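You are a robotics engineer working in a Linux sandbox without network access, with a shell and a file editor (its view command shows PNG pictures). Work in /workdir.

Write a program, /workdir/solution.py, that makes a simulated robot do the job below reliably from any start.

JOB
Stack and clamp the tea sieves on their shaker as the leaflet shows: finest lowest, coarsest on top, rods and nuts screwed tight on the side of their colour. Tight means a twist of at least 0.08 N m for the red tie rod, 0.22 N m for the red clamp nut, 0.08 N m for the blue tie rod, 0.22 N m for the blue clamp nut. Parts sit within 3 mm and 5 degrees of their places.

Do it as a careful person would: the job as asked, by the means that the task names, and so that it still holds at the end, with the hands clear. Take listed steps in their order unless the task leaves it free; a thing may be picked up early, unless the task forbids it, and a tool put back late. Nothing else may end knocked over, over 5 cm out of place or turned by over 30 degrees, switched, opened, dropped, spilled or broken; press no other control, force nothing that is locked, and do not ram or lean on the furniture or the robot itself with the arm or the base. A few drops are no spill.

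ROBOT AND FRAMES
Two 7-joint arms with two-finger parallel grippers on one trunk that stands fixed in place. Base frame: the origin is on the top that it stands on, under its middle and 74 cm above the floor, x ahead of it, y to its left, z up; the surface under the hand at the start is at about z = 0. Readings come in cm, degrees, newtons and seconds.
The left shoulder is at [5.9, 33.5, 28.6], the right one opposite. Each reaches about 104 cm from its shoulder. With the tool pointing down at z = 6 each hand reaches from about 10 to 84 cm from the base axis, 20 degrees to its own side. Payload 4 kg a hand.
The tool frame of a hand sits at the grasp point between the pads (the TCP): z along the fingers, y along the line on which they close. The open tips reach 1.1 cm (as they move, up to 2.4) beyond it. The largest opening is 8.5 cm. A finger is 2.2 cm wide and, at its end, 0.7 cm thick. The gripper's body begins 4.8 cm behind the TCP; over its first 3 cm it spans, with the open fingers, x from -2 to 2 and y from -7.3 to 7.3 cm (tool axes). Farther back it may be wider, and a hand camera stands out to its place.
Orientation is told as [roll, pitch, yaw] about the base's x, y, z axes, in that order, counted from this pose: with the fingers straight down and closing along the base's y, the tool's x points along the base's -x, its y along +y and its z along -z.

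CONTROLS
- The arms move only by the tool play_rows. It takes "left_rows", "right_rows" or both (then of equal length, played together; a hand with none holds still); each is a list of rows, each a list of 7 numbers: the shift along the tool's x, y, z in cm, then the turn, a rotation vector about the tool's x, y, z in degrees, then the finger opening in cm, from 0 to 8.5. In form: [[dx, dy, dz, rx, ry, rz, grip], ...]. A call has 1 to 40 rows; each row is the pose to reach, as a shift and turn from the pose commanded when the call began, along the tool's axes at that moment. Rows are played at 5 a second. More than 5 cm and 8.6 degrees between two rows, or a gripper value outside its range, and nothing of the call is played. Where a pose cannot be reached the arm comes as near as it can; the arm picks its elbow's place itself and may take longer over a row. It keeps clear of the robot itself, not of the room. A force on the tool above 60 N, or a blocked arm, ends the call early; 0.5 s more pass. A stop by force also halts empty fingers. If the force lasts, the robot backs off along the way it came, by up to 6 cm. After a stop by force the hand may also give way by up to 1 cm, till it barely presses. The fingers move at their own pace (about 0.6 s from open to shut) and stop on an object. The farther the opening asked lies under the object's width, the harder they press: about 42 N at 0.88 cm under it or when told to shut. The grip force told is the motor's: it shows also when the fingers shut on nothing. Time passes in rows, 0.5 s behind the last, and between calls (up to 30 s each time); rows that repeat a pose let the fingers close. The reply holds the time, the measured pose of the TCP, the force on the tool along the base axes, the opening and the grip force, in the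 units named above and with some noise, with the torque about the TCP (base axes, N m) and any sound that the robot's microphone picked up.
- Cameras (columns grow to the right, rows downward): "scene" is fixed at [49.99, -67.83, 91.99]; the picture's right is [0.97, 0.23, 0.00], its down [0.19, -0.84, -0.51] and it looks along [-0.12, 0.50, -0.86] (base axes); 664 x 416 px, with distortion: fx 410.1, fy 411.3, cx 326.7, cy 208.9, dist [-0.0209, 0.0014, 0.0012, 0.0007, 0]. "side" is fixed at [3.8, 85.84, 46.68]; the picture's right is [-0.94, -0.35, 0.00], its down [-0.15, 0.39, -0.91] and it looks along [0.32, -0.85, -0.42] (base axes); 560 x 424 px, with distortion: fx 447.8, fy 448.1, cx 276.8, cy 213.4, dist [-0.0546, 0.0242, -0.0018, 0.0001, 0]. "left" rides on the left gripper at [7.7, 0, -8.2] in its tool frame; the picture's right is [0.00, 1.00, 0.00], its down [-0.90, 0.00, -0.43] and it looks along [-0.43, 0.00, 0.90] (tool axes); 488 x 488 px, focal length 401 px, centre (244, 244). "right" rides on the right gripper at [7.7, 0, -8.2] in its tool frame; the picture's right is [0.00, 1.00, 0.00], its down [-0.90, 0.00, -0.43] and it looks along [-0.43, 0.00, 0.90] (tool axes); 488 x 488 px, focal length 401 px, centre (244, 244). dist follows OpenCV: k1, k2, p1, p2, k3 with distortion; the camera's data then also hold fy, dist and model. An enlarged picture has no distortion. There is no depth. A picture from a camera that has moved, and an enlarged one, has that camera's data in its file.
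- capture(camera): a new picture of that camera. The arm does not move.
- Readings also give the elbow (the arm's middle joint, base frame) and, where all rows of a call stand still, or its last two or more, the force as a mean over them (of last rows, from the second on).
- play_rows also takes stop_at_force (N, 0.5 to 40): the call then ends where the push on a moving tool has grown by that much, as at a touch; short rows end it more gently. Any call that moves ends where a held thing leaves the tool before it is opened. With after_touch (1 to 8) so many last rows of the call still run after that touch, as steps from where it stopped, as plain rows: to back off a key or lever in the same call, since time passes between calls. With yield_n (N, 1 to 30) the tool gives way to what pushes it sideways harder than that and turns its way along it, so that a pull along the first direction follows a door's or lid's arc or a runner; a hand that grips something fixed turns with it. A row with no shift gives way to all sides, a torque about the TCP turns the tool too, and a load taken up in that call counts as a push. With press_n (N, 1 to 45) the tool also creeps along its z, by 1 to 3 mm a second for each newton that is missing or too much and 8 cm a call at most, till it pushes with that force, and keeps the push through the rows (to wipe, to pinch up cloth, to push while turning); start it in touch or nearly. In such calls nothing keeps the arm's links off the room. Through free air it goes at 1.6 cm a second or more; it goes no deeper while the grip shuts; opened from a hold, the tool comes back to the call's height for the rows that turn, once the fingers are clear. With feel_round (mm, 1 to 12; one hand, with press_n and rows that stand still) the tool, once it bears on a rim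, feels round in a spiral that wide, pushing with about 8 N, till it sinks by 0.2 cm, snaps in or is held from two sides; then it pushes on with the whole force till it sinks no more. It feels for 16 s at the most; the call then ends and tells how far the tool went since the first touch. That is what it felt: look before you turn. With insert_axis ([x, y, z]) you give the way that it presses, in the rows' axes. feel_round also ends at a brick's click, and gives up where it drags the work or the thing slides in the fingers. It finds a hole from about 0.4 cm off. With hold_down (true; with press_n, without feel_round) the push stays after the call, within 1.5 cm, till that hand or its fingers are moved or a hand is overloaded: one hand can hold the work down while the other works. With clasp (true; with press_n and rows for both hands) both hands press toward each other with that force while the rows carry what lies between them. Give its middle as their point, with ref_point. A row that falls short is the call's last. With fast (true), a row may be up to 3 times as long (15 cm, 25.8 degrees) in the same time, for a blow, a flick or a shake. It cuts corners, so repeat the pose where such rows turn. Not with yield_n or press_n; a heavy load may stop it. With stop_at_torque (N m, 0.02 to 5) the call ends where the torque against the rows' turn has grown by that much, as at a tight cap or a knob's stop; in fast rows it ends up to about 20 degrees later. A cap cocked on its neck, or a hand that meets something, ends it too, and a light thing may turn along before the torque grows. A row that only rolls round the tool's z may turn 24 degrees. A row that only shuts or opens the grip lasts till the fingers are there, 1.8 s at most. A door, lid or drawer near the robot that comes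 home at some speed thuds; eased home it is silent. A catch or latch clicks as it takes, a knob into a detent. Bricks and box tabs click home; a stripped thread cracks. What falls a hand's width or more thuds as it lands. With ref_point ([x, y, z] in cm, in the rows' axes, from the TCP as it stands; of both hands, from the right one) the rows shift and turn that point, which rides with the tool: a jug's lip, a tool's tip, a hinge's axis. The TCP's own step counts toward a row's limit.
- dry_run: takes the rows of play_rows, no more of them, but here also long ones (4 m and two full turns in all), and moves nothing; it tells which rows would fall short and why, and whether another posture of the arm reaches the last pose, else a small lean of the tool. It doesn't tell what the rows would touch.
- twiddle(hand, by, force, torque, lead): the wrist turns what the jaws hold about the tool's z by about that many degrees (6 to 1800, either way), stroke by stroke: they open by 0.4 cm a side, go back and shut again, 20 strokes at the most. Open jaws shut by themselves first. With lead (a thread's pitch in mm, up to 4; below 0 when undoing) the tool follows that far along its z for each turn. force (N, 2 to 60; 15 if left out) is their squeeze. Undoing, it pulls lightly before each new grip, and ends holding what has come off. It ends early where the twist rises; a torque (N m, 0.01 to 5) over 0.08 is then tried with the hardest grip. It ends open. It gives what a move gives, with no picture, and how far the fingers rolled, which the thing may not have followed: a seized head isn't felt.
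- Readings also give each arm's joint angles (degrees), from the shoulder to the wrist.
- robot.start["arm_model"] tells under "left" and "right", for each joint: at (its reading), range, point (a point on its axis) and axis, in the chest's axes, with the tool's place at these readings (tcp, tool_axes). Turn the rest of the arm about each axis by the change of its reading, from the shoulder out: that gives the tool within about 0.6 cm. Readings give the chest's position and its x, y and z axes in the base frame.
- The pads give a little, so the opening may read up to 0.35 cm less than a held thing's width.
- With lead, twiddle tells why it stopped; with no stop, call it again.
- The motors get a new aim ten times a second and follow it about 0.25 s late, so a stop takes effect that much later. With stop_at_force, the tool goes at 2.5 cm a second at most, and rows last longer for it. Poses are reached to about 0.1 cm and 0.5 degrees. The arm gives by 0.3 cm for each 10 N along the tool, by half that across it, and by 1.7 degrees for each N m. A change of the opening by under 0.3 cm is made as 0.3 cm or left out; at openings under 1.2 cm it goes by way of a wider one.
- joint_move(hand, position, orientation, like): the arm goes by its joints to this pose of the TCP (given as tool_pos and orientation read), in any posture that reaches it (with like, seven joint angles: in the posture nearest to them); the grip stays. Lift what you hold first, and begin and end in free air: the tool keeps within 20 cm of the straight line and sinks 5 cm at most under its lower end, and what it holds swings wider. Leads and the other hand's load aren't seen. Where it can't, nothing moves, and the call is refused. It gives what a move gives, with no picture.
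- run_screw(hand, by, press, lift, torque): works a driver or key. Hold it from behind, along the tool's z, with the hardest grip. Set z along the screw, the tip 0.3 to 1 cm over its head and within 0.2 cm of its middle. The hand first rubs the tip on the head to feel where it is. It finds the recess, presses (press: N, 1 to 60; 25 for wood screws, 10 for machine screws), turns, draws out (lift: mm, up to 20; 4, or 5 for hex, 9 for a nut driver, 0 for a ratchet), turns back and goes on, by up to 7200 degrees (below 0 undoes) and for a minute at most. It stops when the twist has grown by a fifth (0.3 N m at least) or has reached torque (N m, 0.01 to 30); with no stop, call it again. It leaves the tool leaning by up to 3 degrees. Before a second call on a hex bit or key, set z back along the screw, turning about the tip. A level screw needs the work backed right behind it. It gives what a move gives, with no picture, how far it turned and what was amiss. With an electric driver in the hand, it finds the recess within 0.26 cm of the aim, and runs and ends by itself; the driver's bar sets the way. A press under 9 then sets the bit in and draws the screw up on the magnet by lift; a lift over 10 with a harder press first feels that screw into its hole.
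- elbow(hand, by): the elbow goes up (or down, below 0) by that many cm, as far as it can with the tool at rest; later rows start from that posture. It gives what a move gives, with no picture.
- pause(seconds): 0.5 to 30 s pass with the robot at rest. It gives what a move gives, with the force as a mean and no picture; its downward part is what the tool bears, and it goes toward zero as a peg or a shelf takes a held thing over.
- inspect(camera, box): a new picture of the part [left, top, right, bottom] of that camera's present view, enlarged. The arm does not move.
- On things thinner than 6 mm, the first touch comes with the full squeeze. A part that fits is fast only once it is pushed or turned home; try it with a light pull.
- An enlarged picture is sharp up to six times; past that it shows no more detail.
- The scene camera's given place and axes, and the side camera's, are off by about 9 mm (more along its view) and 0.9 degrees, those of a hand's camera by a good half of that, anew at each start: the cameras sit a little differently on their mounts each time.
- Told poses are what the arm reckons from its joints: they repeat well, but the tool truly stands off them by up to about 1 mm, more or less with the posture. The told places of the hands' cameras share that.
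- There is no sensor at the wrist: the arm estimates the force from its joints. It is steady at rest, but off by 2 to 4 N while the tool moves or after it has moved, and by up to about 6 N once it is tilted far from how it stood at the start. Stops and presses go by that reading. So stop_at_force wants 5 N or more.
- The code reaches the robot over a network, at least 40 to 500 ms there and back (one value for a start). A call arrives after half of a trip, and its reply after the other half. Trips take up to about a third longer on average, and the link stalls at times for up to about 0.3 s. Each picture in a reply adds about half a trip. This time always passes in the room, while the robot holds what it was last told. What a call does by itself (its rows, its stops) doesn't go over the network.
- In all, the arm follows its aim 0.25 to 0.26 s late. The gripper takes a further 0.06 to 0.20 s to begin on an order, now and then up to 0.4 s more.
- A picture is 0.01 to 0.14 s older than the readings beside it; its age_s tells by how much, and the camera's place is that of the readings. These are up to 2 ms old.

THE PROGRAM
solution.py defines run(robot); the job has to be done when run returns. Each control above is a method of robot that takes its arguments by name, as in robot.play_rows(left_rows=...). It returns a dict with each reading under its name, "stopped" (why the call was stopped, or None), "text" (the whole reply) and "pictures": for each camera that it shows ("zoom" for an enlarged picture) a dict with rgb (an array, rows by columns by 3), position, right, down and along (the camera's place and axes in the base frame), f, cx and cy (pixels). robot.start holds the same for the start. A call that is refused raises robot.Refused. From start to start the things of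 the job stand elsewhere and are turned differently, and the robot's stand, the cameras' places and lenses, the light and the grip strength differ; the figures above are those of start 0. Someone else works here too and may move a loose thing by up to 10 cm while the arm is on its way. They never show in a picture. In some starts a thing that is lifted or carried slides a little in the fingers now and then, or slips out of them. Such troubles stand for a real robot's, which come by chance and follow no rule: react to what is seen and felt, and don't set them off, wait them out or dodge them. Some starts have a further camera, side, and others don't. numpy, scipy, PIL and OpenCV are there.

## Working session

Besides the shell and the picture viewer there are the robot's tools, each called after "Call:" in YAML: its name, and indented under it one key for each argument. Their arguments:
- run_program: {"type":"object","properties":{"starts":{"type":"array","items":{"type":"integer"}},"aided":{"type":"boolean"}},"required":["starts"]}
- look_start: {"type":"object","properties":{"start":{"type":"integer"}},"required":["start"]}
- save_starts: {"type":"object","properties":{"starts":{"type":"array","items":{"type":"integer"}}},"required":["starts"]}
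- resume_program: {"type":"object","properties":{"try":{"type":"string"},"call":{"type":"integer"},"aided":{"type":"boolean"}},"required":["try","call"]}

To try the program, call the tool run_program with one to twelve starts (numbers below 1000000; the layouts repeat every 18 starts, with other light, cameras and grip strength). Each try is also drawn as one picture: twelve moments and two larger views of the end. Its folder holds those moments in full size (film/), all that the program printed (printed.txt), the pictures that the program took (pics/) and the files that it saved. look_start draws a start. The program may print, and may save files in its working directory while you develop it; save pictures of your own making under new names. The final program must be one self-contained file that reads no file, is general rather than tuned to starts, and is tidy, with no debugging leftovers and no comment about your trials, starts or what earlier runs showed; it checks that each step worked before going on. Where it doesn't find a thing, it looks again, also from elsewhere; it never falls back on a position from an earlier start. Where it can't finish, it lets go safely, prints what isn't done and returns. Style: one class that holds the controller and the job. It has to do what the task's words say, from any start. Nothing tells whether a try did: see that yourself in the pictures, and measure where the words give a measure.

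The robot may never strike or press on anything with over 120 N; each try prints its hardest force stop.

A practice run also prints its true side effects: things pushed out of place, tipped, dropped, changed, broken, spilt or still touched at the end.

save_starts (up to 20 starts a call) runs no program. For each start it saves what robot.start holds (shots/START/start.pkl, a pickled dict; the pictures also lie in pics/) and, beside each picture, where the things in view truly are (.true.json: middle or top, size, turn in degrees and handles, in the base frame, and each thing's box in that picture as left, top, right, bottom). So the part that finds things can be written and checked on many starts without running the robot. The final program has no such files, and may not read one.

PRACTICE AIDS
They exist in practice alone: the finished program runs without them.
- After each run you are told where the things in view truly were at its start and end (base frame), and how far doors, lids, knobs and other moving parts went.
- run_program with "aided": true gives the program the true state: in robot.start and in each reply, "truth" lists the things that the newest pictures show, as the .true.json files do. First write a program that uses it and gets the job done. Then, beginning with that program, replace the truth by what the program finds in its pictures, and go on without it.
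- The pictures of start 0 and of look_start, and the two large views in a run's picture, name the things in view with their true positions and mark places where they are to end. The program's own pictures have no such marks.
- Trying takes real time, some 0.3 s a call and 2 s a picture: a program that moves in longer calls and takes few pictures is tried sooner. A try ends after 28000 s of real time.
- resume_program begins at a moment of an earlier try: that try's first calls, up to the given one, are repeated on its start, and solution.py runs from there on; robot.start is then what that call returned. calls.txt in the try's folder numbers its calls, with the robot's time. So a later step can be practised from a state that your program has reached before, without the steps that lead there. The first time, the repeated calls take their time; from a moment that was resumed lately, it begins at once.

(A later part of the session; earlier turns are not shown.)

```bash
cd /workdir && cat src/30_move.py src/40_plan.py
```

```text
    # ------------------------------------------------------------------ moving

    def call(self, control, **arguments):
        """Runs a control, keeps its readings and checks that the load is still held."""
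        reply = getattr(self.robot, control)(**arguments)
        if "left_tool_pos" in reply:
            self.state = reply
            if self.load and not self.holds(self.load.hand, self.load.size):
                part, self.load = self.load, None
                part.astray, part.last_place = True, self.pose(part.hand)[0]
                raise RuntimeError(f"the {part.name} has left the fingers")
        return reply

    def pose(self, hand):
        rot = Rotation.from_euler("xyz", self.state[hand + "_orientation"], degrees=True).as_matrix()
        return self.state[hand + "_tool_pos"] + self.bias[hand], rot @ self.frame(180.0)

    def gap(self, hand):
        return self.state[hand + "_finger_gap"]

    def roll(self, hand):
        return -OUTWARD[hand] * self.state[hand + "_joint angles"][6]

    def winding(self, hand):
        """How far the arm is wound up; that happens whenever it swings with a joint stretched."""
        joints = self.state[hand + "_joint angles"]
        return max(abs(joints[2]), abs(joints[4]) - abs(self.wrist_angles(hand, *self.pose(hand))[0]))

    def holds(self, hand, size):
        return (size.squeeze + 0.15 < self.gap(hand) < size.width + 0.45
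                and self.state[hand + "_grip_force"] > 4)

    def play(self, hand, poses, **options):
        """Plays a list of poses as rows; tells why it was stopped, if it was."""
        self.parked[hand] = False
        for first in range(0, len(poses), 40):
            here, axes = self.pose(hand)
            rows = [np.r_[(pos - here) @ axes, self.turn_vector(axes.T @ rot), self.grip[hand]].tolist()
                    for pos, rot in poses[first:first + 40]]
            stopped = self.call("play_rows", **{hand + "_rows": rows}, **options)["stopped"]
            if stopped or not self.is_at(hand, *poses[first + len(rows) - 1]):
                return stopped
        return None

    def follow(self, hand, corners, step=3.0, **options):
        """Moves a hand in straight lines through these poses, by so many cm a row."""
        poses = [self.pose(hand)]
        for pos, rot in corners:
            here, axes = poses[-1]
            swing = self.turn_vector(rot @ axes.T)
            count = 1 + int(max(np.linalg.norm(pos - here) / step, np.linalg.norm(swing) / 8))
            poses += [(here + share * (pos - here), self.turn(share * swing) @ axes)
                      for share in np.arange(1, count + 1) / count]
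        return self.play(hand, poses[1:], **options)

    def is_at(self, hand, pos, rot):
        here, axes = self.pose(hand)
        return np.linalg.norm(pos - here) < 1.0 and np.linalg.norm(self.turn_vector(rot @ axes.T)) < 3

    def go(self, hand, corners, step=3.0, **options):
        """Follows poses through free air and checks that the hand got to the last."""
        stopped = self.follow(hand, corners, step, **options)
        if not self.is_at(hand, *corners[-1]):
            raise RuntimeError(f"the {hand} hand did not get to its place ({stopped or 'out of reach'})")

    def shift(self, hand, offset, step=3.0, **options):
        here, axes = self.pose(hand)
        return self.follow(hand, [(here + offset, axes)], step, **options)

    def set_grip(self, hand, opening):
        self.grip[hand] = opening
        self.play(hand, [self.pose(hand)] * 2)

    def azimuth(self, hand, pos):
        return self.bearing(pos - self.shoulder[hand])

    def polar(self, hand, pos, rot):
        """A pose as radius, azimuth, height, wrist roll and lean, seen from the arm's base."""
        azimuth = self.azimuth(hand, pos)
        heading, lean = self.heading_and_lean(rot)
        return np.r_[self.apart(pos, self.shoulder[hand]), azimuth, pos[2],
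                     self.wrap(heading - azimuth), lean @ self.turn(azimuth * UP)]

    def from_polar(self, hand, radius, azimuth, height, roll, *lean):
        pos = np.r_[self.shoulder[hand][:2], height] + radius * self.toward(azimuth)
        return pos, self.frame(azimuth + roll, self.turn(azimuth * UP) @ lean)

    def route(self, hand, pos, rot):
        """The poses that take a hand round its base to a place, over whatever is in the way."""
        start, end = self.polar(hand, *self.pose(hand)), self.polar(hand, pos, rot)
        for values, roll in ((start, self.roll(hand)), (end, self.wrist_angles(hand, pos, rot)[2])):
            values[3] = roll + self.wrap(values[3] - roll)
        change = end - start
        count = 2 + int(max(np.hypot(change[0], np.radians(change[1]) * max(start[0], end[0])) / 2.4,
                            (abs(change[1] + change[3]) + np.linalg.norm(change[4:])) / 7))
        shares = np.linspace(0, 1, count)
        path = start + shares[:, None] * change
        chord = 1 - 4 * shares * (1 - shares) * (1 - np.cos(np.radians(change[1] / 2)))
        path[:, 0] = np.maximum(path[:, 0] * chord, np.minimum(path[:, 0], 30))
        balls = self.hand_balls(self.grip[hand])
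        if self.load:
            balls = np.r_[balls, self.load_balls()]
        points = np.array([place + balls[:, :3] @ axes.T
                           for place, axes in (self.from_polar(hand, *values) for values in path)])
        blocks = [block for block in self.obstacles() if block.top < 50]
        near = self.beside(points, blocks) < balls[:, 3:] + 2.0
        tops = np.maximum((near * [block.top for block in blocks]).max(-1),
                          np.where(self.room(points) < balls[:, 3] - 1, CLUTTER_HEIGHT, 3.0))
        needed = path[:, 2] + (tops + 1.7 + balls[:, 3] - points[..., 2]).max(1)
        heights = np.maximum(ndimage.maximum_filter1d(needed, 3),
                             min(start[2], end[2]) if self.load else path[:, 2])
        path[:, 2] = np.minimum(np.maximum.accumulate(heights),
                                np.maximum.accumulate(heights[::-1])[::-1])
        for values in path:
            while (values[2] > max(start[2], end[2])
                   and self.stretch(hand, *self.from_polar(hand, *values)) > 72):
                values[2] -= 0.5
        return [self.from_polar(hand, *values) for values in path] + [(pos, rot)]

    def travel(self, hand, pos, rot):
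        """Takes a hand to a pose, once the other arm is out of the way and this one is not wound up."""
        self.park(OTHER[hand])
        limit = 100 if self.load else 80
        if self.winding(hand) < limit:
            stopped = self.follow(hand, self.route(hand, pos, rot))
            if stopped:
                raise RuntimeError(f"the {hand} hand met something ({stopped})")
            if self.is_at(hand, pos, rot) and self.winding(hand) < limit:
                return
        self.park(hand)
        self.go(hand, self.route(hand, pos, rot))

    def park(self, hand):
        """Takes a hand to its parking place, where the upper arm stands upright, and unwinds the arm."""
        if self.parked[hand]:
            return
        radius, azimuth, height = PARKING
        pos, rot = self.from_polar(hand, radius, azimuth * OUTWARD[hand], height, 0, 0, 0, 0)
        self.follow(hand, self.route(hand, pos, rot))
        if not self.is_at(hand, pos, rot):
            self.shift(hand, (height - self.pose(hand)[0][2]) * UP)
        if self.winding(hand) > 42 or not self.is_at(hand, pos, rot):
            yaw = self.wrap(azimuth * OUTWARD[hand] + 180)
            with suppress(self.robot.Refused):
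                self.call("joint_move", hand=hand, position=pos.tolist(), orientation=[0, 0, yaw],
                          like=PARKED_JOINTS)
        self.parked[hand] = self.is_at(hand, pos, rot)

    # ------------------------------------------------------------------ choosing poses

    def hand_balls(self, gap):
        """The hand with its fingers at an opening, as balls in the tool frame."""
        half, tip = gap / 2, self.finger_reach(gap)
        finger = ([(x, half + 0.37, tip - 0.37, 0.4) for x in (-0.75, 0, 0.75)]
                  + [(x, half + out, tip - back, out) for x in (-0.45, 0.45)
                     for out, back in ((0.6, 1.3), (0.75, 2.4), (0.8, 3.5))]
                  + [(0, half + 1.2, tip - 5.6, 2.0), (0, max(half + 1.1, 4.4), tip - 7.4, 2.0),
                     (0, 5.2, -8.2, 2.0)])
        return np.r_[HAND_BALLS, finger, np.multiply(finger, (1, -1, 1, 1))]

    def load_balls(self):
        """The part in the hand as balls in the tool frame."""
        part, size = self.load, self.load.size
        if part.kind == "rod":
            spine = np.outer(np.arange(1.0, size.height, 2.0), UP)
        elif part.kind == "bar":
            spine = np.array([(x, y, 1) for x in range(-8, 9, 2) for y in (-0.8, 0.8)])
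        else:
            spine = (size.radius - 1) * self.toward(np.arange(0.0, 360.0, 45.0)) + UP
        return np.c_[part.held.pos + spine @ part.held.rot.T, np.full(len(spine), 1.1)]

    def stretch(self, hand, pos, rot):
        """The distance from the shoulder to the wrist."""
        return np.linalg.norm(pos - HAND_LENGTH * rot[..., 2] - self.shoulder[hand], axis=-1)

    def wrist_angles(self, hand, pos, rot):
        """The swivel, bend and roll of the wrist at these poses, with the elbow straight up."""
        wrist = pos - HAND_LENGTH * rot[..., 2] - self.shoulder[hand]
        span, out = (np.linalg.norm(wrist[..., :n], axis=-1, keepdims=True) for n in (3, 2))
        fold = (FOREARM ** 2 + span ** 2 - UPPER_ARM ** 2) / (2 * FOREARM * span)
        slope = np.arctan2(wrist[..., 2:], out) - np.arccos(np.clip(fold, -1, 1))
        forearm = np.cos(slope) * wrist * (1, 1, 0) / out + np.sin(slope) * UP
        side = np.cross(wrist / out, UP)
        along, across, under = (np.einsum("...i,...ij->j...", vector, rot)
                                for vector in (forearm, side, np.cross(forearm, side)))
        return np.degrees([np.arctan2(across[2], under[2]), np.arccos(np.clip(along[2], -1, 1)),
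                           np.arctan2(along[1], along[0])])

    def reaches(self, hand, pos, rot):
        """Which poses the arm takes up without nearing the end of a joint's range, the last apart."""
        span = self.stretch(hand, pos, rot)
        out = self.apart(pos - HAND_LENGTH * rot[..., 2], self.shoulder[hand])
        swivel, bend, _ = self.wrist_angles(hand, pos, rot)
        return (span > 25.6) & (span < 70.5) & (out > 14) & (bend < 110) & (abs(swivel) < 115)

    def idle_arm(self, hand):
        """The block that an arm takes up while it is parked."""
        azimuth = PARKING[1] * OUTWARD[hand]
        return Block(*(self.shoulder[hand] + 18 * self.toward(azimuth))[:2], azimuth, 18, 0, 5.5, 99)

    def judge(self, hand, stations, rots, gap, blocks):
        """The cost of each way along which a hand may come down, and its least clearance.

        stations holds the places along each way; a way that is out of reach costs infinity.
        """
        balls = self.hand_balls(gap)
        points = stations[:, :, None] + (balls[:, :3] @ rots.transpose(0, 2, 1))[:, None]
        blocks = [block for block, far in zip(blocks, self.beside(stations[0, 0], blocks)) if far < 40]
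        blocks += [TABLE, self.idle_arm(OTHER[hand])]
        gaps = (self.clearance(points, blocks) - balls[:, 3:]).min((1, 2))
        cost = (10 * np.maximum(0.3 - gaps, 0) + 0.5 * np.maximum(2 - gaps, 0)).sum(1)
        cost += 0.5 * np.maximum(4 - (self.room(points) - balls[:, 3]).min((1, 2)), 0)
        out = stations[:, 0] - HAND_LENGTH * rots[:, :, 2] - self.shoulder[hand]
        roll = abs(self.wrist_angles(hand, stations[:, 0], rots)[2])
        sideways = abs((rots[:, :, 2] * self.toward(self.bearing(out.T) + 90)).sum(1))
        radius = np.linalg.norm(out[:, :2], axis=1)
        cost += 0.003 * roll + 100 * sideways / radius
        cost += 0.02 * abs(radius - 40) + 0.12 * np.maximum(radius - 55, 0)
        possible = self.reaches(hand, stations, rots[:, None]).all(1) & (roll < 140)
        return np.where(possible, cost, np.inf), gaps.min(1)

    def clear_above(self, pos, rot):
        """The lowest place, from this one up, at which an open hand is clear of the things on the table."""
        balls, blocks = self.hand_balls(WIDE_OPEN), [block for block in self.obstacles() if block.top < 50]
        while (self.clearance(pos + balls[:, :3] @ rot.T, blocks) < balls[:, 3:] + 0.5).any():
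            pos = pos + UP
        return pos

    def lies_flat(self, part):
        """Whether a part is so thin on its ground that the finger tips have to feel for that ground."""
        return part.kind == "washer" and part.seen.pos[2] < self.ground_under(part, part.seen) + COLLAR / 2

    def grasp_pose(self, part, heading, pitch):
        """The tool's pose on a part, pitched about the closing line, with the tips off the ground."""
        size, seen = part.size, part.seen
        rot = self.frame(heading, self.lean_of(seen.rot[:, 2])) @ self.turn((0, pitch, 0))
        pos = seen.pos + size.waist * seen.rot[:, 2] - (size.tcp - size.waist) * rot[:, 2]
        if self.lies_flat(part):
            pos += np.clip(5 * rot[2, 0], -0.7, 0.7) * rot[:, 0]
        lowest = (pos[2] + self.finger_reach(size.width) * rot[2, 2] - 1.1 * abs(rot[2, 0])
                  - (size.opening / 2 + 0.7) * abs(rot[2, 1]))
        ground = seen.pos[2] + size.ring[1] if size is KINDS["lid"] else self.ground_under(part, seen)
        return pos + max(0.0, ground + 0.18 - lowest) * UP, rot

    @staticmethod
    def stations(part, pos, rot):
        """The places on the way up from a grasp: on the part, just off it, clear of it, far off."""
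        clear = 8.5 if part.kind == "rod" else 4.5
        return np.array([pos + min(rise, 1.5) * UP - max(rise - 1.5, 0) * rot[:, 2]
                         for rise in (0, 1.5, clear, 13)])

    def grasp_headings(self, part):
        """The headings worth trying; round a part on its side the fingers close on the level."""
        if part.kind == "bar" or TIPPED < self.tilt(part.seen.rot) < 170:
            return self.bearing(part.seen.rot[:, 0 if part.kind == "bar" else 2]) + np.r_[0.0, 180.0]
        return np.arange(0.0, 360.0, 9.0)

    def grasp_plans(self, part, hand):
        """All the ways in which a hand might take a part by its present grip, each with its cost."""
        size, tilt, blocks = part.size, self.tilt(part.seen.rot), self.obstacles(part)
        tipped = tilt > TIPPED
        ways = [(heading, pitch) for heading in self.grasp_headings(part)
                for pitch in (range(-180, 180, 5) if tipped else PITCHES) if abs(abs(pitch) - tilt) < 75]
        poses = [self.grasp_pose(part, *way) for way in ways]
        stations = np.array([self.stations(part, *pose) for pose in poses])
        rots = np.array([rot for _, rot in poses])
        costs, gaps = self.judge(hand, stations, rots, size.opening, blocks)
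        if tipped:
            costs = np.maximum(costs, self.judge(hand, stations[:, :1], rots, size.width, blocks)[0])
        costs += 0.4 * abs(size.waist - KINDS[part.kind].waist)
        detour = 0 if tipped or self.serves(hand, part) else 4
        for (heading, pitch), cost, gap, rot in zip(ways, costs, gaps, rots):
            cost += max(detour, min(abs(pitch) * (0.25 if part.kind == "sieve" else 0.04), 1.2))
            cost += 0.04 * abs(pitch) + 0.15 * max(abs(pitch - 10) - 45, 0) + 0.02 * self.tilt(-rot)
            cost += sum(3 if np.trace(tried.rot.T @ rot) > 2.7 else 0.5
                        for tried in part.failed_grasps if (tried.hand, tried.size) == (hand, size))
            yield Bag(hand=hand, heading=heading, pitch=pitch, rot=rot, size=size, cost=cost, gap=gap)

    def plan_grasp(self, part):
        """The best hand, grip, heading and pitch with which to take a part."""
        special = TIPPED_GRIPS if self.tilt(part.seen.rot) > TIPPED else {}
        plans = []
        for size in special.get(part.kind, [KINDS[part.kind]]):
            part.size = size
            plans += [plan for hand in HANDS for plan in self.grasp_plans(part, hand)]
        best = min(plans, key=lambda plan: plan.cost)
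        if best.cost == np.inf:
            raise RuntimeError(f"the {part.name} is out of reach")
        part.size = best.size
        return best

    def serves(self, hand, part):
        """Whether a hand that holds a part upright can bring it over its seat."""
        over = np.r_[self.axis(hand, part.side)[:2], KINDS[part.kind].tcp + 2.5]
        return self.reaches(hand, over + (part.entry if part.kind == "rod" else TIP_Z) * UP, self.frame(0.0))

    def carrying_pose(self, target, heading, tilt=0.0):
        """The tool's pose that holds the load at a target's place: upright, or short of that by a tilt."""
        held, rot = self.load.held, self.frame(heading)
        lean = self.lean_of(rot @ held.rot[:, 2])
        rot = self.turn(lean * (tilt / (np.linalg.norm(lean) + 1e-9) - 1)) @ rot
        if self.load.kind == "bar":
            askew = self.bearing(target.rot[:, 0]) - self.bearing(rot @ held.rot[:, 0])
            rot = self.turn(self.wrap(2 * askew) / 2 * UP) @ rot
        return target.pos - rot @ held.pos, rot

    def resting_pose(self, target, heading, tilt):
        """The carrying pose at which the load, or else the fingers, are just about on the table."""
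        part = self.load
        pos, rot = self.carrying_pose(target, heading, tilt)
        balls = self.hand_balls(part.size.width)[len(HAND_BALLS):]
        lowest = min(self.underside(part.kind, Bag(pos=target.pos, rot=rot @ part.held.rot)),
                     (pos[2] + balls[:, :3] @ rot[2] - balls[:, 3]).min())
        return pos - lowest * UP, rot

    def plan_release(self, headings, poses, rise):
        """The best of these headings for bringing the load down from a height to its pose, or None."""
        stations = np.array([pos + np.outer(np.linspace(0, rise, 2 + int(rise)), UP) for pos, _ in poses])
        costs, gaps = self.judge(self.load.hand, stations, np.array([rot for _, rot in poses]),
                                 self.load.size.opening, self.obstacles())
        costs[gaps < 0.15] = np.inf
        return (headings[costs.argmin()] if costs.min() < np.inf else None), costs.min()

    def plan_set_down(self):
        """The target, heading and tilt for putting the load on the table, as upright as can be.

        A disc let go at up to 65 degrees settles upright. If even that is out of reach, the part
        is stood on its edge or laid down as it lay, with room round it for a better grasp.
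        """
        part = self.load
        places = self.free_places(part)[:600:4]
        for tilt in (0, 90) if part.kind == "rod" else (0, 20, 35, 45, 55, 60, 65, 90, 180):
            plans = []
            for place in places:
                azimuth = self.azimuth(part.hand, place)
                target = Bag(pos=place, rot=self.turn(azimuth * UP))
                headings = azimuth + np.arange(0.0, 360.0, 180.0 if part.kind == "bar" else 20.0)
                poses = [self.resting_pose(target, heading, tilt) for heading in headings]
                heading, cost = self.plan_release(headings, [(pos + 0.3 * UP, rot) for pos, rot in poses], 6)
                if heading is not None:
                    plans.append((cost + 0.05 * len(plans), target, heading, tilt))
                if len(plans) > 20:
                    break
            if plans:
                return min(plans, key=lambda plan: plan[0])[1:]
        raise LookupError(f"there is no room to put the {part.name} down")

    def free_places(self, part):
        """Clear places on the table from which a part can go to its seat, the handiest first."""
        places = self.map_cells(0.0)[::4, ::4].reshape(-1, 3)
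        extent = {"bar": SLABS["bar"][0], "rod": 5}.get(part.kind, part.size.radius)
        space = np.minimum(self.beside(places, self.obstacles()).min(-1), self.room(places) - 6) - extent
        handy = np.zeros(len(places), bool)
        for hand in HANDS:
            handy |= self.serves(hand, part) & (abs(self.apart(places, self.shoulder[hand]) - 44) < 16)
        bare = CELL * ndimage.distance_transform_edt(self.bare)[::4, ::4].ravel() - part.size.radius
        costs = (self.apart(places, self.pose(part.hand)[0]) + 0.5 * self.apart(places, self.shaker)
                 + 8 * np.maximum(7 - space, 0) + 15 * np.maximum(2 - bare, 0))
        return [places[i] for i in np.argsort(costs) if handy[i] and space[i] > 2]
```

```bash
cd /workdir && cat src/50_fit.py src/60_find.py
```

```text
    # ------------------------------------------------------------------ pictures and outlines

    def make_view(self, hand, picture, gap):
        """A picture with the pose of the hand that took it."""
        left, _, right = np.linalg.svd(np.array([picture[k] for k in ("right", "down", "along")]).T
                                       @ EYE_AXES.T)
        rot = left @ right
        lens = np.array([[picture["f"], 0, picture["cx"] - 0.5],
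                         [0, picture["f"], picture["cy"] - 0.5], [0, 0, 1]])
        view = Bag(hand=hand, rgb=np.asarray(picture["rgb"], np.float32), lens=lens, gap=gap,
                   tool_rot=rot, tool_pos=np.array(picture["position"], float) - rot @ EYE)
        return self.mounted(view, self.mount[hand])

    def mounted(self, view, mount):
        """Sets a view's camera pose from the shift and turn of the camera on its mount."""
        view.eye = view.tool_pos + view.tool_rot @ (EYE + mount[:3])
        view.axes = view.tool_rot @ self.turn(mount[3:]) @ EYE_AXES
        return view

    @staticmethod
    def project(view, points):
        rays = (points - view.eye) @ (view.axes @ view.lens.T)
        return rays[..., :2] / np.maximum(rays[..., 2:], 0.5)

    @staticmethod
    def cast(view, pixels, height):
        """Where the rays through these pixels meet a level plane."""
        rays = np.c_[pixels, np.ones(len(pixels))] @ (view.axes @ np.linalg.inv(view.lens)).T
        return view.eye + rays * ((height - view.eye[2]) / rays[:, 2:])

    @staticmethod
    def read(image, pixels):
        """The image's values at pixels given as an array [.., n, 2]."""
        grid = pixels.reshape(-1, pixels.shape[-2], 2).astype(np.float32)
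        values = [cv2.remap(image, grid[i:i + 30000], None, cv2.INTER_LINEAR)
                  for i in range(0, len(grid), 30000)]
        return np.concatenate(values).reshape(pixels.shape[:-1] + image.shape[2:])

    def in_sight(self, view, points, border=3):
        """Which points fall inside the picture and are not behind the fingers."""
        pixels = self.project(view, points)
        size = np.array(view.rgb.shape[1::-1])
        seen = np.all((pixels > border) & (pixels < size - 1 - border), axis=-1)
        eye = (view.eye - view.tool_pos) @ view.tool_rot
        rays = (points - view.eye) @ view.tool_rot + 1e-9
        half, tip = view.gap / 2 - 0.08, self.finger_reach(view.gap) + 0.08
        for wide, thick, end in ((1.2, 0.9, tip), (1.2, 1.6, tip - 0.5), (2.1, 3.6, tip - 3.8)):
            for side in (-1, 1):
                a = (np.array([-wide, side * half, -6.0]) - eye) / rays
                b = (np.array([wide, side * (half + thick), end]) - eye) / rays
                enter, leave = np.minimum(a, b).max(-1), np.maximum(a, b).min(-1)
                seen &= ~((enter < leave) & (enter < 1) & (leave > 0))
        return seen

    def solid(self, kind, points):
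        """Which points, in a part's own frame, lie inside its material."""
        x, y, z = np.moveaxis(points, -1, 0)
        if kind in SLABS:
            long, wide, thick, holes = SLABS[kind]
            inside = (abs(x) < long - .02) & (abs(y) < wide - .02) & (z > .02) & (z < thick - .02)
            for place, radius in holes:
                inside &= np.hypot(x - place, y) > radius + .02
            return inside
        if kind not in self.sections:
            grid = np.zeros((2000, 500), np.uint8)
            corners = np.round(np.array(SECTIONS[kind]) * 100 + (0, 50)).astype(np.int32)
            self.sections[kind] = cv2.erode(cv2.fillPoly(grid, [corners], 1), np.ones((5, 5))) > 0
        return self.sections[kind][np.clip(z * 100 + 50.5, 0, 1999).astype(int),
                                   np.minimum(np.hypot(x, y) * 100 + 0.5, 499).astype(int)]

    def outline(self, view, kind, pos, rot):
        """Points and tangents, in the part's frame, of the edges that a view shows of a part."""
        eye = (view.eye - pos) @ rot
        rings, lines = [], []
        if kind in SLABS:
            long, wide, thick, holes = SLABS[kind]
            rings = [((place, 0, thick), radius) for place, radius in holes]
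            corners = np.array([(long, wide), (-long, wide), (-long, -wide), (long, -wide)])
            lines = [(np.r_[corners[i - 1], z], np.r_[corners[i], z])
                     for i in range(4) for z in (0, thick)]
        else:
            section = SECTIONS[kind]
            rings = [((0, 0, z), radius) for radius, z in section if radius > 0]
            for (radius, z), (next_radius, next_z) in zip(section, section[1:]):
                if radius == next_radius and z > next_z + 0.5 and np.hypot(*eye[:2]) > radius + 2:
                    spread = np.degrees(np.arccos(radius / np.hypot(*eye[:2])))
                    for flank in radius * self.toward(self.bearing(eye) + np.r_[-spread, spread]):
                        lines.append((flank + z * UP, flank + next_z * UP))
        points, tangents = [], []
        for middle, radius in rings:
            angles = np.linspace(0, 360, int(24 + 14 * radius), endpoint=False)
            points.append(middle + radius * self.toward(angles))
            tangents.append(self.toward(angles + 90))
        for start, end in lines:
            length = np.linalg.norm(end - start)
            points.append(np.linspace(start, end, int(3 + length / 0.35))[1:-1])
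            tangents.append(np.tile((end - start) / length, (len(points[-1]), 1)))
        points, tangents = np.concatenate(points), np.concatenate(tangents)
        rays = (eye - points) / np.linalg.norm(eye - points, axis=1, keepdims=True)
        steps = np.linspace(0.2, 4.3 if kind == "rod" else 2.2, 40)[:, None, None] ** 2
        seen = ~self.solid(kind, points + steps * rays).any(0)
        seen &= self.in_sight(view, pos + points @ rot.T)
        return points[seen], tangents[seen]

    def draw(self, view, edges, pos, rot):
        """The pixels of a part's edge points and the edges' normals there."""
        points, tangents = edges
        pixels = self.project(view, pos + points @ rot.T)
        along = self.project(view, pos + (points + 0.01 * tangents) @ rot.T) - pixels
        along /= np.linalg.norm(along, axis=1, keepdims=True) + 1e-12
        return pixels, along[:, ::-1] * (1, -1)

    @staticmethod
    def edge_field(rgb, blur):
        """Each pixel's edge direction, as cosine and sine of twice its angle, fading where flat."""
        shade = cv2.GaussianBlur(np.log(rgb + 25), (0, 0), blur)
        dx = cv2.Sobel(shade, cv2.CV_32F, 1, 0, scale=blur / 8)
        dy = cv2.Sobel(shade, cv2.CV_32F, 0, 1, scale=blur / 8)
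        xx, yy, xy = (dx * dx).sum(2), (dy * dy).sum(2), (dx * dy).sum(2)
        near = cv2.GaussianBlur(xx + yy, (0, 0), 2 * blur)
        return np.dstack([xx - yy, 2 * xy]) / (0.5 * (xx + yy + near) + 0.035 ** 2)[..., None]

    def slide(self, view, kind, pos, rot, span, plane):
        """Shifts a pose in a plane, by up to span, to where its outline meets most edges."""
        edges = self.outline(view, kind, pos, rot)
        if len(edges[0]) < 12:
            return 0.0, pos
        points = pos + edges[0] @ rot.T
        scale = view.lens[0, 0] / max((points.mean(0) - view.eye) @ view.axes[:, 2], 1.0)
        step = max(1, round(span * scale / 22))
        fields = vars(view).setdefault("fields", {})
        if step not in fields:
            fields[step] = self.edge_field(view.rgb, max(1.0, 0.8 * step))
        _, normals = self.draw(view, edges, pos, rot)
        count = int(span * scale / step + 1)
        shifts = step / scale * np.mgrid[-count:count + 1, -count:count + 1].reshape(2, -1).T @ plane
        wanted = np.c_[normals[:, 0] ** 2 - normals[:, 1] ** 2, 2 * normals.prod(1)]
        found = self.read(fields[step], self.project(view, shifts[:, None] + points))
        match = found.reshape(len(shifts), -1) @ wanted.ravel() / len(points)
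        return match.max(), pos + shifts[match.argmax()]

    def trace(self, view, pixels, normals, reach):
        """For each pixel the distance along its normal to the likeliest edge, and its strength."""
        if not hasattr(view, "shade"):
            view.shade = cv2.GaussianBlur(np.sqrt(view.rgb + 10), (0, 0), 0.9)
        steps = np.arange(-np.ceil(reach) - 2, np.ceil(reach) + 2.1, 0.5)
        across = pixels[:, None] + steps[:, None] * normals[:, None]
        along = (normals[:, ::-1] * (1, -1))[:, None]
        profile = sum(self.read(view.shade, across + k * along) for k in (-1.5, 0, 1.5)) / 3
        slope = np.linalg.norm(ndimage.gaussian_filter1d(profile, 1.2, axis=1, order=1), axis=2) * 2
        before, here, after = slope[:, 2:-4], slope[:, 3:-3], slope[:, 4:-2]
        steps = steps[3:-3]
        merit = here / (here + 0.25) * np.exp(-0.7 * (steps / reach) ** 2)
        merit *= (here >= before) & (here > after)
        pick = np.arange(len(pixels)), merit.argmax(1)
        bend = np.minimum(before[pick] - 2 * here[pick] + after[pick], -1e-6)
        offsets = steps[pick[1]] + 0.25 * np.clip((before[pick] - after[pick]) / bend, -1, 1)
        return offsets, here[pick] * (merit[pick] > 0)

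    def refine(self, view, kind, pos, rot, slack, about=None):
        """Pulls an outline onto the picture's edges.

        slack is how far the pose may stray from its first value (or from the place `about`): along
        x, y and z and round them. Returns the pose and the share of the outline that is borne out.
        """
        edges = self.outline(view, kind, pos, rot)
        if len(edges[0]) < 12:
            return Bag(pos=pos, rot=rot, share=0.0, size=0)
        pivot = edges[0].mean(0) * UP
        first_rot, first = rot, (pos if about is None else about) + rot @ pivot
        scale = view.lens[0, 0] / max((first - view.eye) @ view.axes[:, 2], 1.0)
        grain = max(0.7, 0.015 * scale)

        def posed(change):
            turned = self.turn(change[3:]) @ first_rot
            return first + change[:3] - turned @ pivot, turned

        change = np.r_[pos + rot @ pivot - first, 0, 0, 0]
        stiffness = np.diag(1.0 / np.square(slack))
        for reach in grain * np.array([5, 4, 3, 3, 2, 2]):
            edges = self.outline(view, kind, *posed(change))
            if len(edges[0]) < 12:
                return Bag(pos=pos, rot=rot, share=0.0, size=0)
            pixels, normals = self.draw(view, edges, *posed(change))
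            offsets, strength = self.trace(view, pixels, normals, reach)
            slopes = np.array([((self.draw(view, edges, *posed(change + nudge))[0] - pixels)
                                * normals).sum(1) for nudge in np.eye(6) * 0.01]).T * 100
            trust = strength ** 2 / (strength ** 2 + 0.1 ** 2)
            step = np.zeros(6)
            for _ in range(4):
                misses = offsets - slopes @ step
                weights = trust / (1 + (misses / (0.35 * reach)) ** 2) / (3 * grain) ** 2
                step = np.linalg.solve(slopes.T * weights @ slopes + stiffness,
                                       slopes.T @ (weights * offsets) - stiffness @ change)
            change += step
        pos, rot = posed(change)
        return Bag(pos=pos, rot=rot, share=np.mean(trust * (abs(misses) < 1.2 * grain)), size=len(trust))

    def fits(self, view, kind, guesses, span, slack, keep):
        """The poses of a part that the most promising of several guessed poses lead to."""
        plane = LEVEL[np.argsort(slack[:3])[1:]]
        starts = [(*self.slide(view, kind, pos, rot, span, plane), pos, rot) for pos, rot in guesses]
        for _, shifted, pos, rot in sorted(starts, key=lambda start: -start[0])[:keep]:
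            yield self.refine(view, kind, shifted, rot, slack, about=pos)

    def fit(self, view, kind, guesses, span, slack, keep=3):
        return max(self.fits(view, kind, guesses, span, slack, keep), key=lambda found: found.share)

    @staticmethod
    def shrunk(view, factor):
        """A coarser copy of a view."""
        side = int(len(view.rgb) * np.clip(factor, 0.1, 1))
        lens = view.lens.copy()
        lens[:2] = (lens[:2] + (0, 0, 0.5)) * side / len(view.rgb) - (0, 0, 0.5)
        return Bag(rgb=cv2.resize(view.rgb, (side, side), interpolation=cv2.INTER_AREA), lens=lens,
                   **{key: vars(view)[key] for key in ("gap", "tool_pos", "tool_rot", "eye", "axes")})

    def fit_roughly(self, view, kind, guesses, span, slack=(4, 4, 2, 20, 20, 20)):
        """The best pose that very rough guesses lead to, on ever finer copies of the view."""
        def support(pose):
            return pose.share * pose.size ** 0.4 * (1 if pose.rot[2, 2] > -0.7 else 0.9)

        scale = view.lens[0, 0] / np.linalg.norm(guesses[0][0] - view.eye)
        fineness = 7 if kind in LONG else 20 / KINDS[kind].radius
        for keep, kept in ((16, 6), (6, 3), (3, 1)):
            found = sorted(self.fits(self.shrunk(view, fineness / scale), kind, guesses, span, slack, keep),
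                           key=support, reverse=True)
            guesses, span, fineness = [(pose.pos, pose.rot) for pose in found[:kept]], 0.2, 2.2 * fineness
        return found[0]

    def solve_mount(self, views, middle, angle, mount):
        """The camera's mount and the shaker's place that best explain the colour marks seen."""
        sightings = []
        for view in views:
            for side in (1, -1):
                stud = middle + side * STUD_REACH * self.toward(angle)
                found = self.fit(view, "mark", [(stud, LEVEL)], 1.6, (5, 5, 1, .01, .01, .01))
                edges = self.outline(view, "mark", found.pos, LEVEL)
                if found.share > 0.6 and len(edges[0]) > 30:
                    pixels, normals = self.draw(view, edges, found.pos, LEVEL)
                    offsets, _ = self.trace(view, pixels, normals, 1.5)
                    sightings.append((view, side, pixels + offsets[:, None] * normals))

        def misses(values):
            result = [values[:6] * 0.02]
            for view, side, pixels in sightings:
                stud = np.r_[values[6:8], PLATE_Z] + side * STUD_REACH * self.toward(values[8])
                rim = self.cast(self.mounted(view, values[:6]), pixels, PLATE_Z)
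                result.append(np.linalg.norm(rim - stud, axis=1) - values[9])
            return np.concatenate(result)

        best = least_squares(misses, np.r_[mount, middle[:2], angle, MARK_RADIUS],
                             loss="soft_l1", f_scale=0.05)
        best = least_squares(misses, best.x, loss="cauchy", f_scale=0.04)
        agreeing = np.sum(abs(best.fun[6:]) < 0.08) / 47
        return Bag(mount=best.x[:6], middle=np.r_[best.x[6:8], PLATE_Z], angle=best.x[8],
                   marks=agreeing, spread=np.median(abs(best.fun)))

    @staticmethod
    def finger_reach(gap):
        """How far the finger tips stand beyond the TCP at an opening."""
        return 2.4 - 5.715 + np.sqrt(5.715 ** 2 - (gap / 2 - 0.55) ** 2)

    # ------------------------------------------------------------------ finding things
< truncated lines 266-370 >
...f.outline(view, "board", pos, rot)[0]))
        return self.fit(view, "board", [(pos, rot)], 0.5, (.5, .5, .02, .01, .01, 3))

    def map_clutter(self, known, least):
        """Notes each cell's distance from all that is not bare table, not known and not smaller."""
        strange = ~self.bare
        strange[strange] = self.beside(self.map_cells(0.0)[strange], known).min(-1) > 2.5
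        cores = CELL * ndimage.distance_transform_edt(strange) > least
        self.rooms = CELL * (ndimage.distance_transform_edt(~cores)
                             - ndimage.distance_transform_edt(cores)) - least

    def room(self, points):
        """The level distance of points from the clutter and from the table's edges."""
        cells = np.clip(np.round((points[..., :2] - MAP_CORNER) / CELL), 0, np.subtract(MAP_SHAPE, 1))
        return self.rooms[cells[..., 0].astype(int), cells[..., 1].astype(int)]

    def suspects(self, view, kind, ground):
        """Poses at which a view hints at a part of this kind lying on a block."""
        base = ground.top + (COLLAR if kind == "washer" and ground is self.board else 0)
        radius, height = KINDS[kind].ring
        plan = self.flatten(view, ground, base + height)
        if plan is None:
            return []
        places = [] if kind == "rod" else self.peaks(plan, self.rings(plan, radius), 0.3, base)
        if kind in ("rod", "nut"):
            cells = np.dstack(np.indices(plan.rgb.shape[:2])[::-1]) / PLAN_SCALE + plan.low
            sleeves = self.project(view, np.dstack([cells, np.full(cells.shape[:2], base + 12)]))
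            tints = self.tint(plan.rgb)
            for colour in ("red", "blue"):
                paint = self.coloured(tints, colour, 0.12, 0.27)
                scores = cv2.GaussianBlur(paint, (0, 0), 0.65 * radius * PLAN_SCALE)
                if kind == "rod":
                    sleeve = self.read(self.coloured(self.tint(view.rgb), colour), sleeves)
                    scores = np.sqrt(scores * cv2.GaussianBlur(sleeve, (0, 0), 0.5 * PLAN_SCALE))
                places += self.peaks(plan, scores - cv2.blur(paint, (65, 65)), 0.25, base)
        places = [place for i, place in enumerate(places) if self.beside(place, [ground])[0] < 0
                  and all(self.apart(place, other) > 0.8 for other in places[:i])]
        if kind != "bar":
            return [(place, LEVEL) for place in places]
        holes, angles, poses = self.rings(plan, 0.5), np.arange(0.0, 360.0), []
        for place in places:
            ends = ((place + STUD_REACH * self.toward(angles))[:, :2] - plan.low) * PLAN_SCALE
            scores = self.read(holes, ends).reshape(2, -1).sum(0)
            if scores.max() > 0.5:
                poses.append((place, self.turn(angles[scores.argmax()] * UP)))
        return poses

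    def circle(self, pose, radius, height):
        """Points of a circle round a part's axis."""
        return pose.pos + (radius * self.toward(np.arange(0.0, 360.0, 10.0)) + height * UP) @ pose.rot.T

    def exposed(self, view, kind, pose):
        """The share of a part's telltale ring that nothing fixed hides from a view."""
        ring = self.circle(pose, *KINDS[kind].ring)[::3]
        rays = ring + np.linspace(0.05, 0.9, 25)[:, None, None] ** 2 * (view.eye - ring)
        clear = self.clearance(rays, self.fixtures()).min((0, 2)) > 0
        return np.mean(clear & self.in_sight(view, ring))

    def resemblance(self, view, kind, pose):
        """How well the colours at a pose suit a part of this kind, for each colour that it comes in."""
        def zone(radius, height):
            points = self.circle(pose, radius, height)
            seen = self.in_sight(view, points)
            rgb = self.read(view.rgb, self.project(view, points[seen] if seen.any() else points))
            tints = self.tint(rgb)
            return np.median(tints.real) + 1j * np.median(tints.imag), rgb.mean(1) + 5

        if kind in ("sieve", "lid"):
            rim, (inside, shine) = zone(3.69, 2.5)[0], zone(2.2, 1.0)
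            knob = self.ramp(np.median(zone(0.4, 2.7)[1]) / np.percentile(shine, 75), 0.8, 0.55)
            steel = self.ramp(abs(inside), 0.55, 0.4)
            if kind == "lid":
                return {"steel": steel * knob}
            painted = self.ramp(abs(rim - inside), 0.07, 0.17)
            scores = {colour: steel * painted * self.coloured(rim, colour, 0.08, 0.2)
                      for colour in HUES if colour != "brass"}
            return {**scores, "steel": (steel - max(scores.values())) * (1 - 0.7 * knob)}
        if kind == "rod":
            sleeve, foot = zone(0.6, 13.0)[0], zone(1.0, 2.5)[0]
            return {colour: self.coloured(sleeve, colour) * self.coloured(foot, colour, 0.1, 0.25)
                    for colour in ("red", "blue")}
        if kind == "nut":
            top, shine = zone(1.15, 1.6)
            hole = min(zone(radius, 1.6)[1].min() for radius in (0.1, 0.4, 0.7)) / np.median(shine)
            return {colour: self.coloured(top, colour, 0.12, 0.25) * self.ramp(hole, 0.9, 0.4)
                    for colour in ("red", "blue")}
        if kind == "washer":
            top, shine = zone(0.9, 0.4)
            return {"brass": max(self.coloured(top, "brass"), self.ramp(np.median(shine), 215, 245))}
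        if kind == "buffer":
            top, shine = zone(0.82, 1.2)
            dark = np.median(shine) / np.percentile(zone(2.2, 0.0)[1], 75)
            return {"black": self.ramp(abs(top), 0.28, 0.15) * self.ramp(dark, 1.15, 0.85)}
        return {"steel": self.ramp(abs(zone(1.45, 1.2)[0]), 0.55, 0.4)}

    def spot(self, view, kinds):
        """Everything in a view that may be a loose part of these kinds, with a score up to 1."""
        sightings = []
        for ground in self.grounds():
            for kind in kinds:
                for pos, rot in self.suspects(view, kind, ground):
                    pose, credit = Bag(pos=pos, rot=rot), 1.0
                    if ground is TABLE:
                        around = self.project(view, self.circle(pose, KINDS[kind].radius + 1.2, 0.5))
                        credit = self.ramp(self.read(self.bare_table(view), around).mean(), 0.1, 0.3)
                        credit *= self.room(pos) > 0
                    elif ground is not self.board:
                        axes = [self.axis(HANDS[0], side) for side in (-1, 0, 1)]
                        credit = self.apart(axes, pos).min() > 2.3 + 0.7 * (ground is self.shaker)
                    if (self.clearance(pos + 0.6 * UP, self.fixtures()).min() < 0
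                            or credit * max(self.resemblance(view, kind, pose).values()) < 0.1
                            or self.exposed(view, kind, pose) < 0.55):
                        continue
                    pose = self.fit(view, kind, [(pos, rot)], 0.9 if kind == "nut" else 0.5,
                                    (1, 1, .2, 1, 1, 3 if kind == "bar" else .01))
                    credit *= self.ramp(pose.share, *((0.1, 0.55) if kind == "nut" else (0.25, 0.65)))
                    for colour, score in self.resemblance(view, kind, pose).items():
                        if credit * score > 0.1:
                            sightings.append(Bag(kind=kind, colour=colour, score=credit * score,
                                                 pos=pose.pos, rot=pose.rot))
        return sightings

    def take_stock(self, views):
        """Renews what is known of the loose parts, as far as these views show the table."""
        def same(a, b):
            return (a.kind, a.colour) == (b.kind, b.colour) and self.apart(a.pos, b.pos) < 1.5

        def witnesses(thing):
            return sum(self.exposed(view, thing.kind, thing) == 1
                       and self.apart(thing.pos, view.eye) < view.eye[2] - thing.pos[2]
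                       and self.in_sight(view, thing.pos + KINDS[thing.kind].waist * UP)
                       for view in views)

        def may_be_missed(thing):
            return (self.tilt(thing.rot) > TIPPED or (thing.kind == "rod" and thing.score > 0.5)
                    or not witnesses(thing))

        kinds = sorted({part.kind for part in self.loose()})
        sightings = [sighting for view in views for sighting in self.spot(view, kinds)]
        things = []
        for best in sorted(sightings, key=lambda sighting: -sighting.score):
            if not any(same(best, thing) for thing in things):
                scores = [other.score for other in sightings if same(best, other)]
                thing = Bag(**vars(best))
                thing.score = sum(scores) / (max(len(scores), witnesses(best)) + 0.2)
                things.append(thing)
        self.things = things + [old for old in self.things if old.kind in kinds and may_be_missed(old)
                                and not any(same(old, new) and new.score > old.score for new in things)]
        self.assign()

    def assign(self):
        """Gives each loose part the sighting that suits it best; one place serves one part only."""
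        def overlap(weaker, stronger):
            reach = max(KINDS[weaker.kind].radius, KINDS[stronger.kind].radius) + 0.3
            return self.apart(weaker.pos, stronger.pos) < (reach if weaker.score < 0.6 else 1.5)

        parts, places = self.loose(), []
        scores, choices = np.zeros((len(parts), len(self.things) + len(parts))), {}
        for thing in sorted(self.things, key=lambda thing: -thing.score):
            place = next((i for i, other in enumerate(places) if overlap(thing, other)), len(places))
            if place == len(places):
                places.append(thing)
            for row, part in enumerate(parts):
                if ((part.kind, part.colour) == (thing.kind, thing.colour) and thing.score > 0.2
                        and (row, place) not in choices):
                    choices[row, place] = thing
                    moved = self.apart(part.seen.pos, thing.pos) if part.seen else np.inf
                    scores[row, place] = thing.score + 0.1 * np.exp(-moved / 15)
        for row, place in zip(*linear_sum_assignment(-scores)):
            parts[row].seen = choices.get((row, place))

    # ------------------------------------------------------------------ what is known of the table

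    def loose(self):
        return [part for part in self.parts if not part.placed and part is not self.load]

    def axis(self, hand, side):
        """The shaker's middle (side 0) or one of its studs, as this hand has measured it."""
        middle, angle = self.plate[hand]
        return middle + side * STUD_REACH * self.toward(angle)

    def seat(self, hand, part):
        """The pose at which a part is to rest, as far as it has been screwed on."""
        sunk = min(part.turned, 2250) / 360 * PITCH / 10
        return Bag(pos=np.r_[self.axis(hand, part.side)[:2], part.rest - sunk],
                   rot=self.turn(self.plate[hand][1] * UP))

    @staticmethod
    def middle(kind, pose):
        return pose.pos + KINDS[kind].height / 2 * pose.rot[:, 2]

    @staticmethod
    def underside(kind, pose):
        """The height of a part's lowest point."""
        if kind in SLABS:
            return pose.pos[2] - abs(pose.rot[2, :2]) @ SLABS[kind][:2]
        return pose.pos[2] + min(height * pose.rot[2, 2] - radius * np.hypot(*pose.rot[:2, 2])
                                 for radius, height in SECTIONS[kind])

    def bulk(self, kind, pose):
        """A part as blocks."""
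        size, slant = KINDS[kind], np.hypot(*pose.rot[:2, 2])
        if kind in TIERS and self.tilt(pose.rot) < 8:
            return [Block(*pose.pos[:2], 0, 0, 0, radius, pose.pos[2] + height)
                    for radius, height in TIERS[kind]]
        middle = self.middle(kind, pose)
        top = middle[2] + size.height / 2 * abs(pose.rot[2, 2]) + size.radius * slant
        if kind == "bar":
            return [Block(*middle[:2], self.bearing(pose.rot[:, 0]), *SLABS["bar"][:2], 0, top)]
        long = size.height / 2 * slant
        return [Block(*middle[:2], self.bearing(pose.rot[:, 2]), long, 0, size.radius, top)]

    def ground_under(self, part, pose):
        """The height of the surface under the middle of a part at a pose."""
        middle, blocks = self.middle(part.kind, pose), self.fixtures()
        return max([0.0] + [block.top for block, distance in zip(blocks, self.beside(middle, blocks))
                            if distance < 0 and block.top < middle[2] + 0.8])

    def on_peg(self, part):
        """Whether a part is a washer that waits on the collar of a peg."""
        return part.kind == "washer" and any(self.apart(part.seen.pos, peg) < 0.8 for peg in self.pegs)

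    def note(self, part, pose):
        """Records where a part lies, in place of any other sighting there."""
        self.forget(pose.pos)
        part.seen = Bag(kind=part.kind, colour=part.colour, score=1.0, pos=pose.pos, rot=pose.rot)
        self.things.append(part.seen)
        self.assign()

    def forget(self, place, within=1.5):
        """Drops the sightings at a place."""
        self.things = [thing for thing in self.things if self.apart(thing.pos, place) > within]
        self.assign()

    def grounds(self):
        """The surfaces on which a loose part may lie."""
        tops = [self.bulk(part.kind, part.seen)[0] for part in self.parts
                if part.placed and part.kind in ("lid", "bar")]
        return [block for block in (TABLE, self.board, self.shaker) if block] + tops

    def fixtures(self):
        """The robot's own mounts, the shaker, the board and the parts that are in place."""
        blocks = TRUNK + [Block(*self.shoulder[hand][:2], 0, 0, 0, 6.2, 99) for hand in HANDS]
        if self.board:
            blocks.append(self.board)
        if self.shaker:
            blocks += [self.shaker._replace(top=LEDGE_Z), Block(*self.shaker[:3], *PLATE_SIZE, 0, PLATE_Z)]
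        return blocks + [block for part in self.parts if part.placed
                         for block in self.bulk(part.kind, part.seen)]

    def obstacles(self, but=None):
        """Every known thing as blocks, leaving out one loose part."""
        return self.fixtures() + self.pegs + [
            block for part in self.loose() if part.seen and part is not but
            for block in self.bulk(part.kind, part.seen)]

    def learn_table(self, views):
        """Finds the board, the loose parts and the clutter in the views of a survey."""
        board = self.find_board(views)
        if board:
            long, wide, thick, _ = SLABS["board"]
            self.board = Block(*board.pos[:2], self.bearing(board.rot[:, 0]), long, wide, 0, thick)
            self.pegs = [Block(*peg[:2], 0, 0, 0, 0.4, thick + 1.2)
                         for peg in board.pos + PEGS @ board.rot.T]
        self.bare |= self.table_map(views, 0.0)
        self.map_clutter(self.fixtures(), 5.0)
        self.take_stock(views)
        self.map_clutter(self.obstacles(), 1.0)
```

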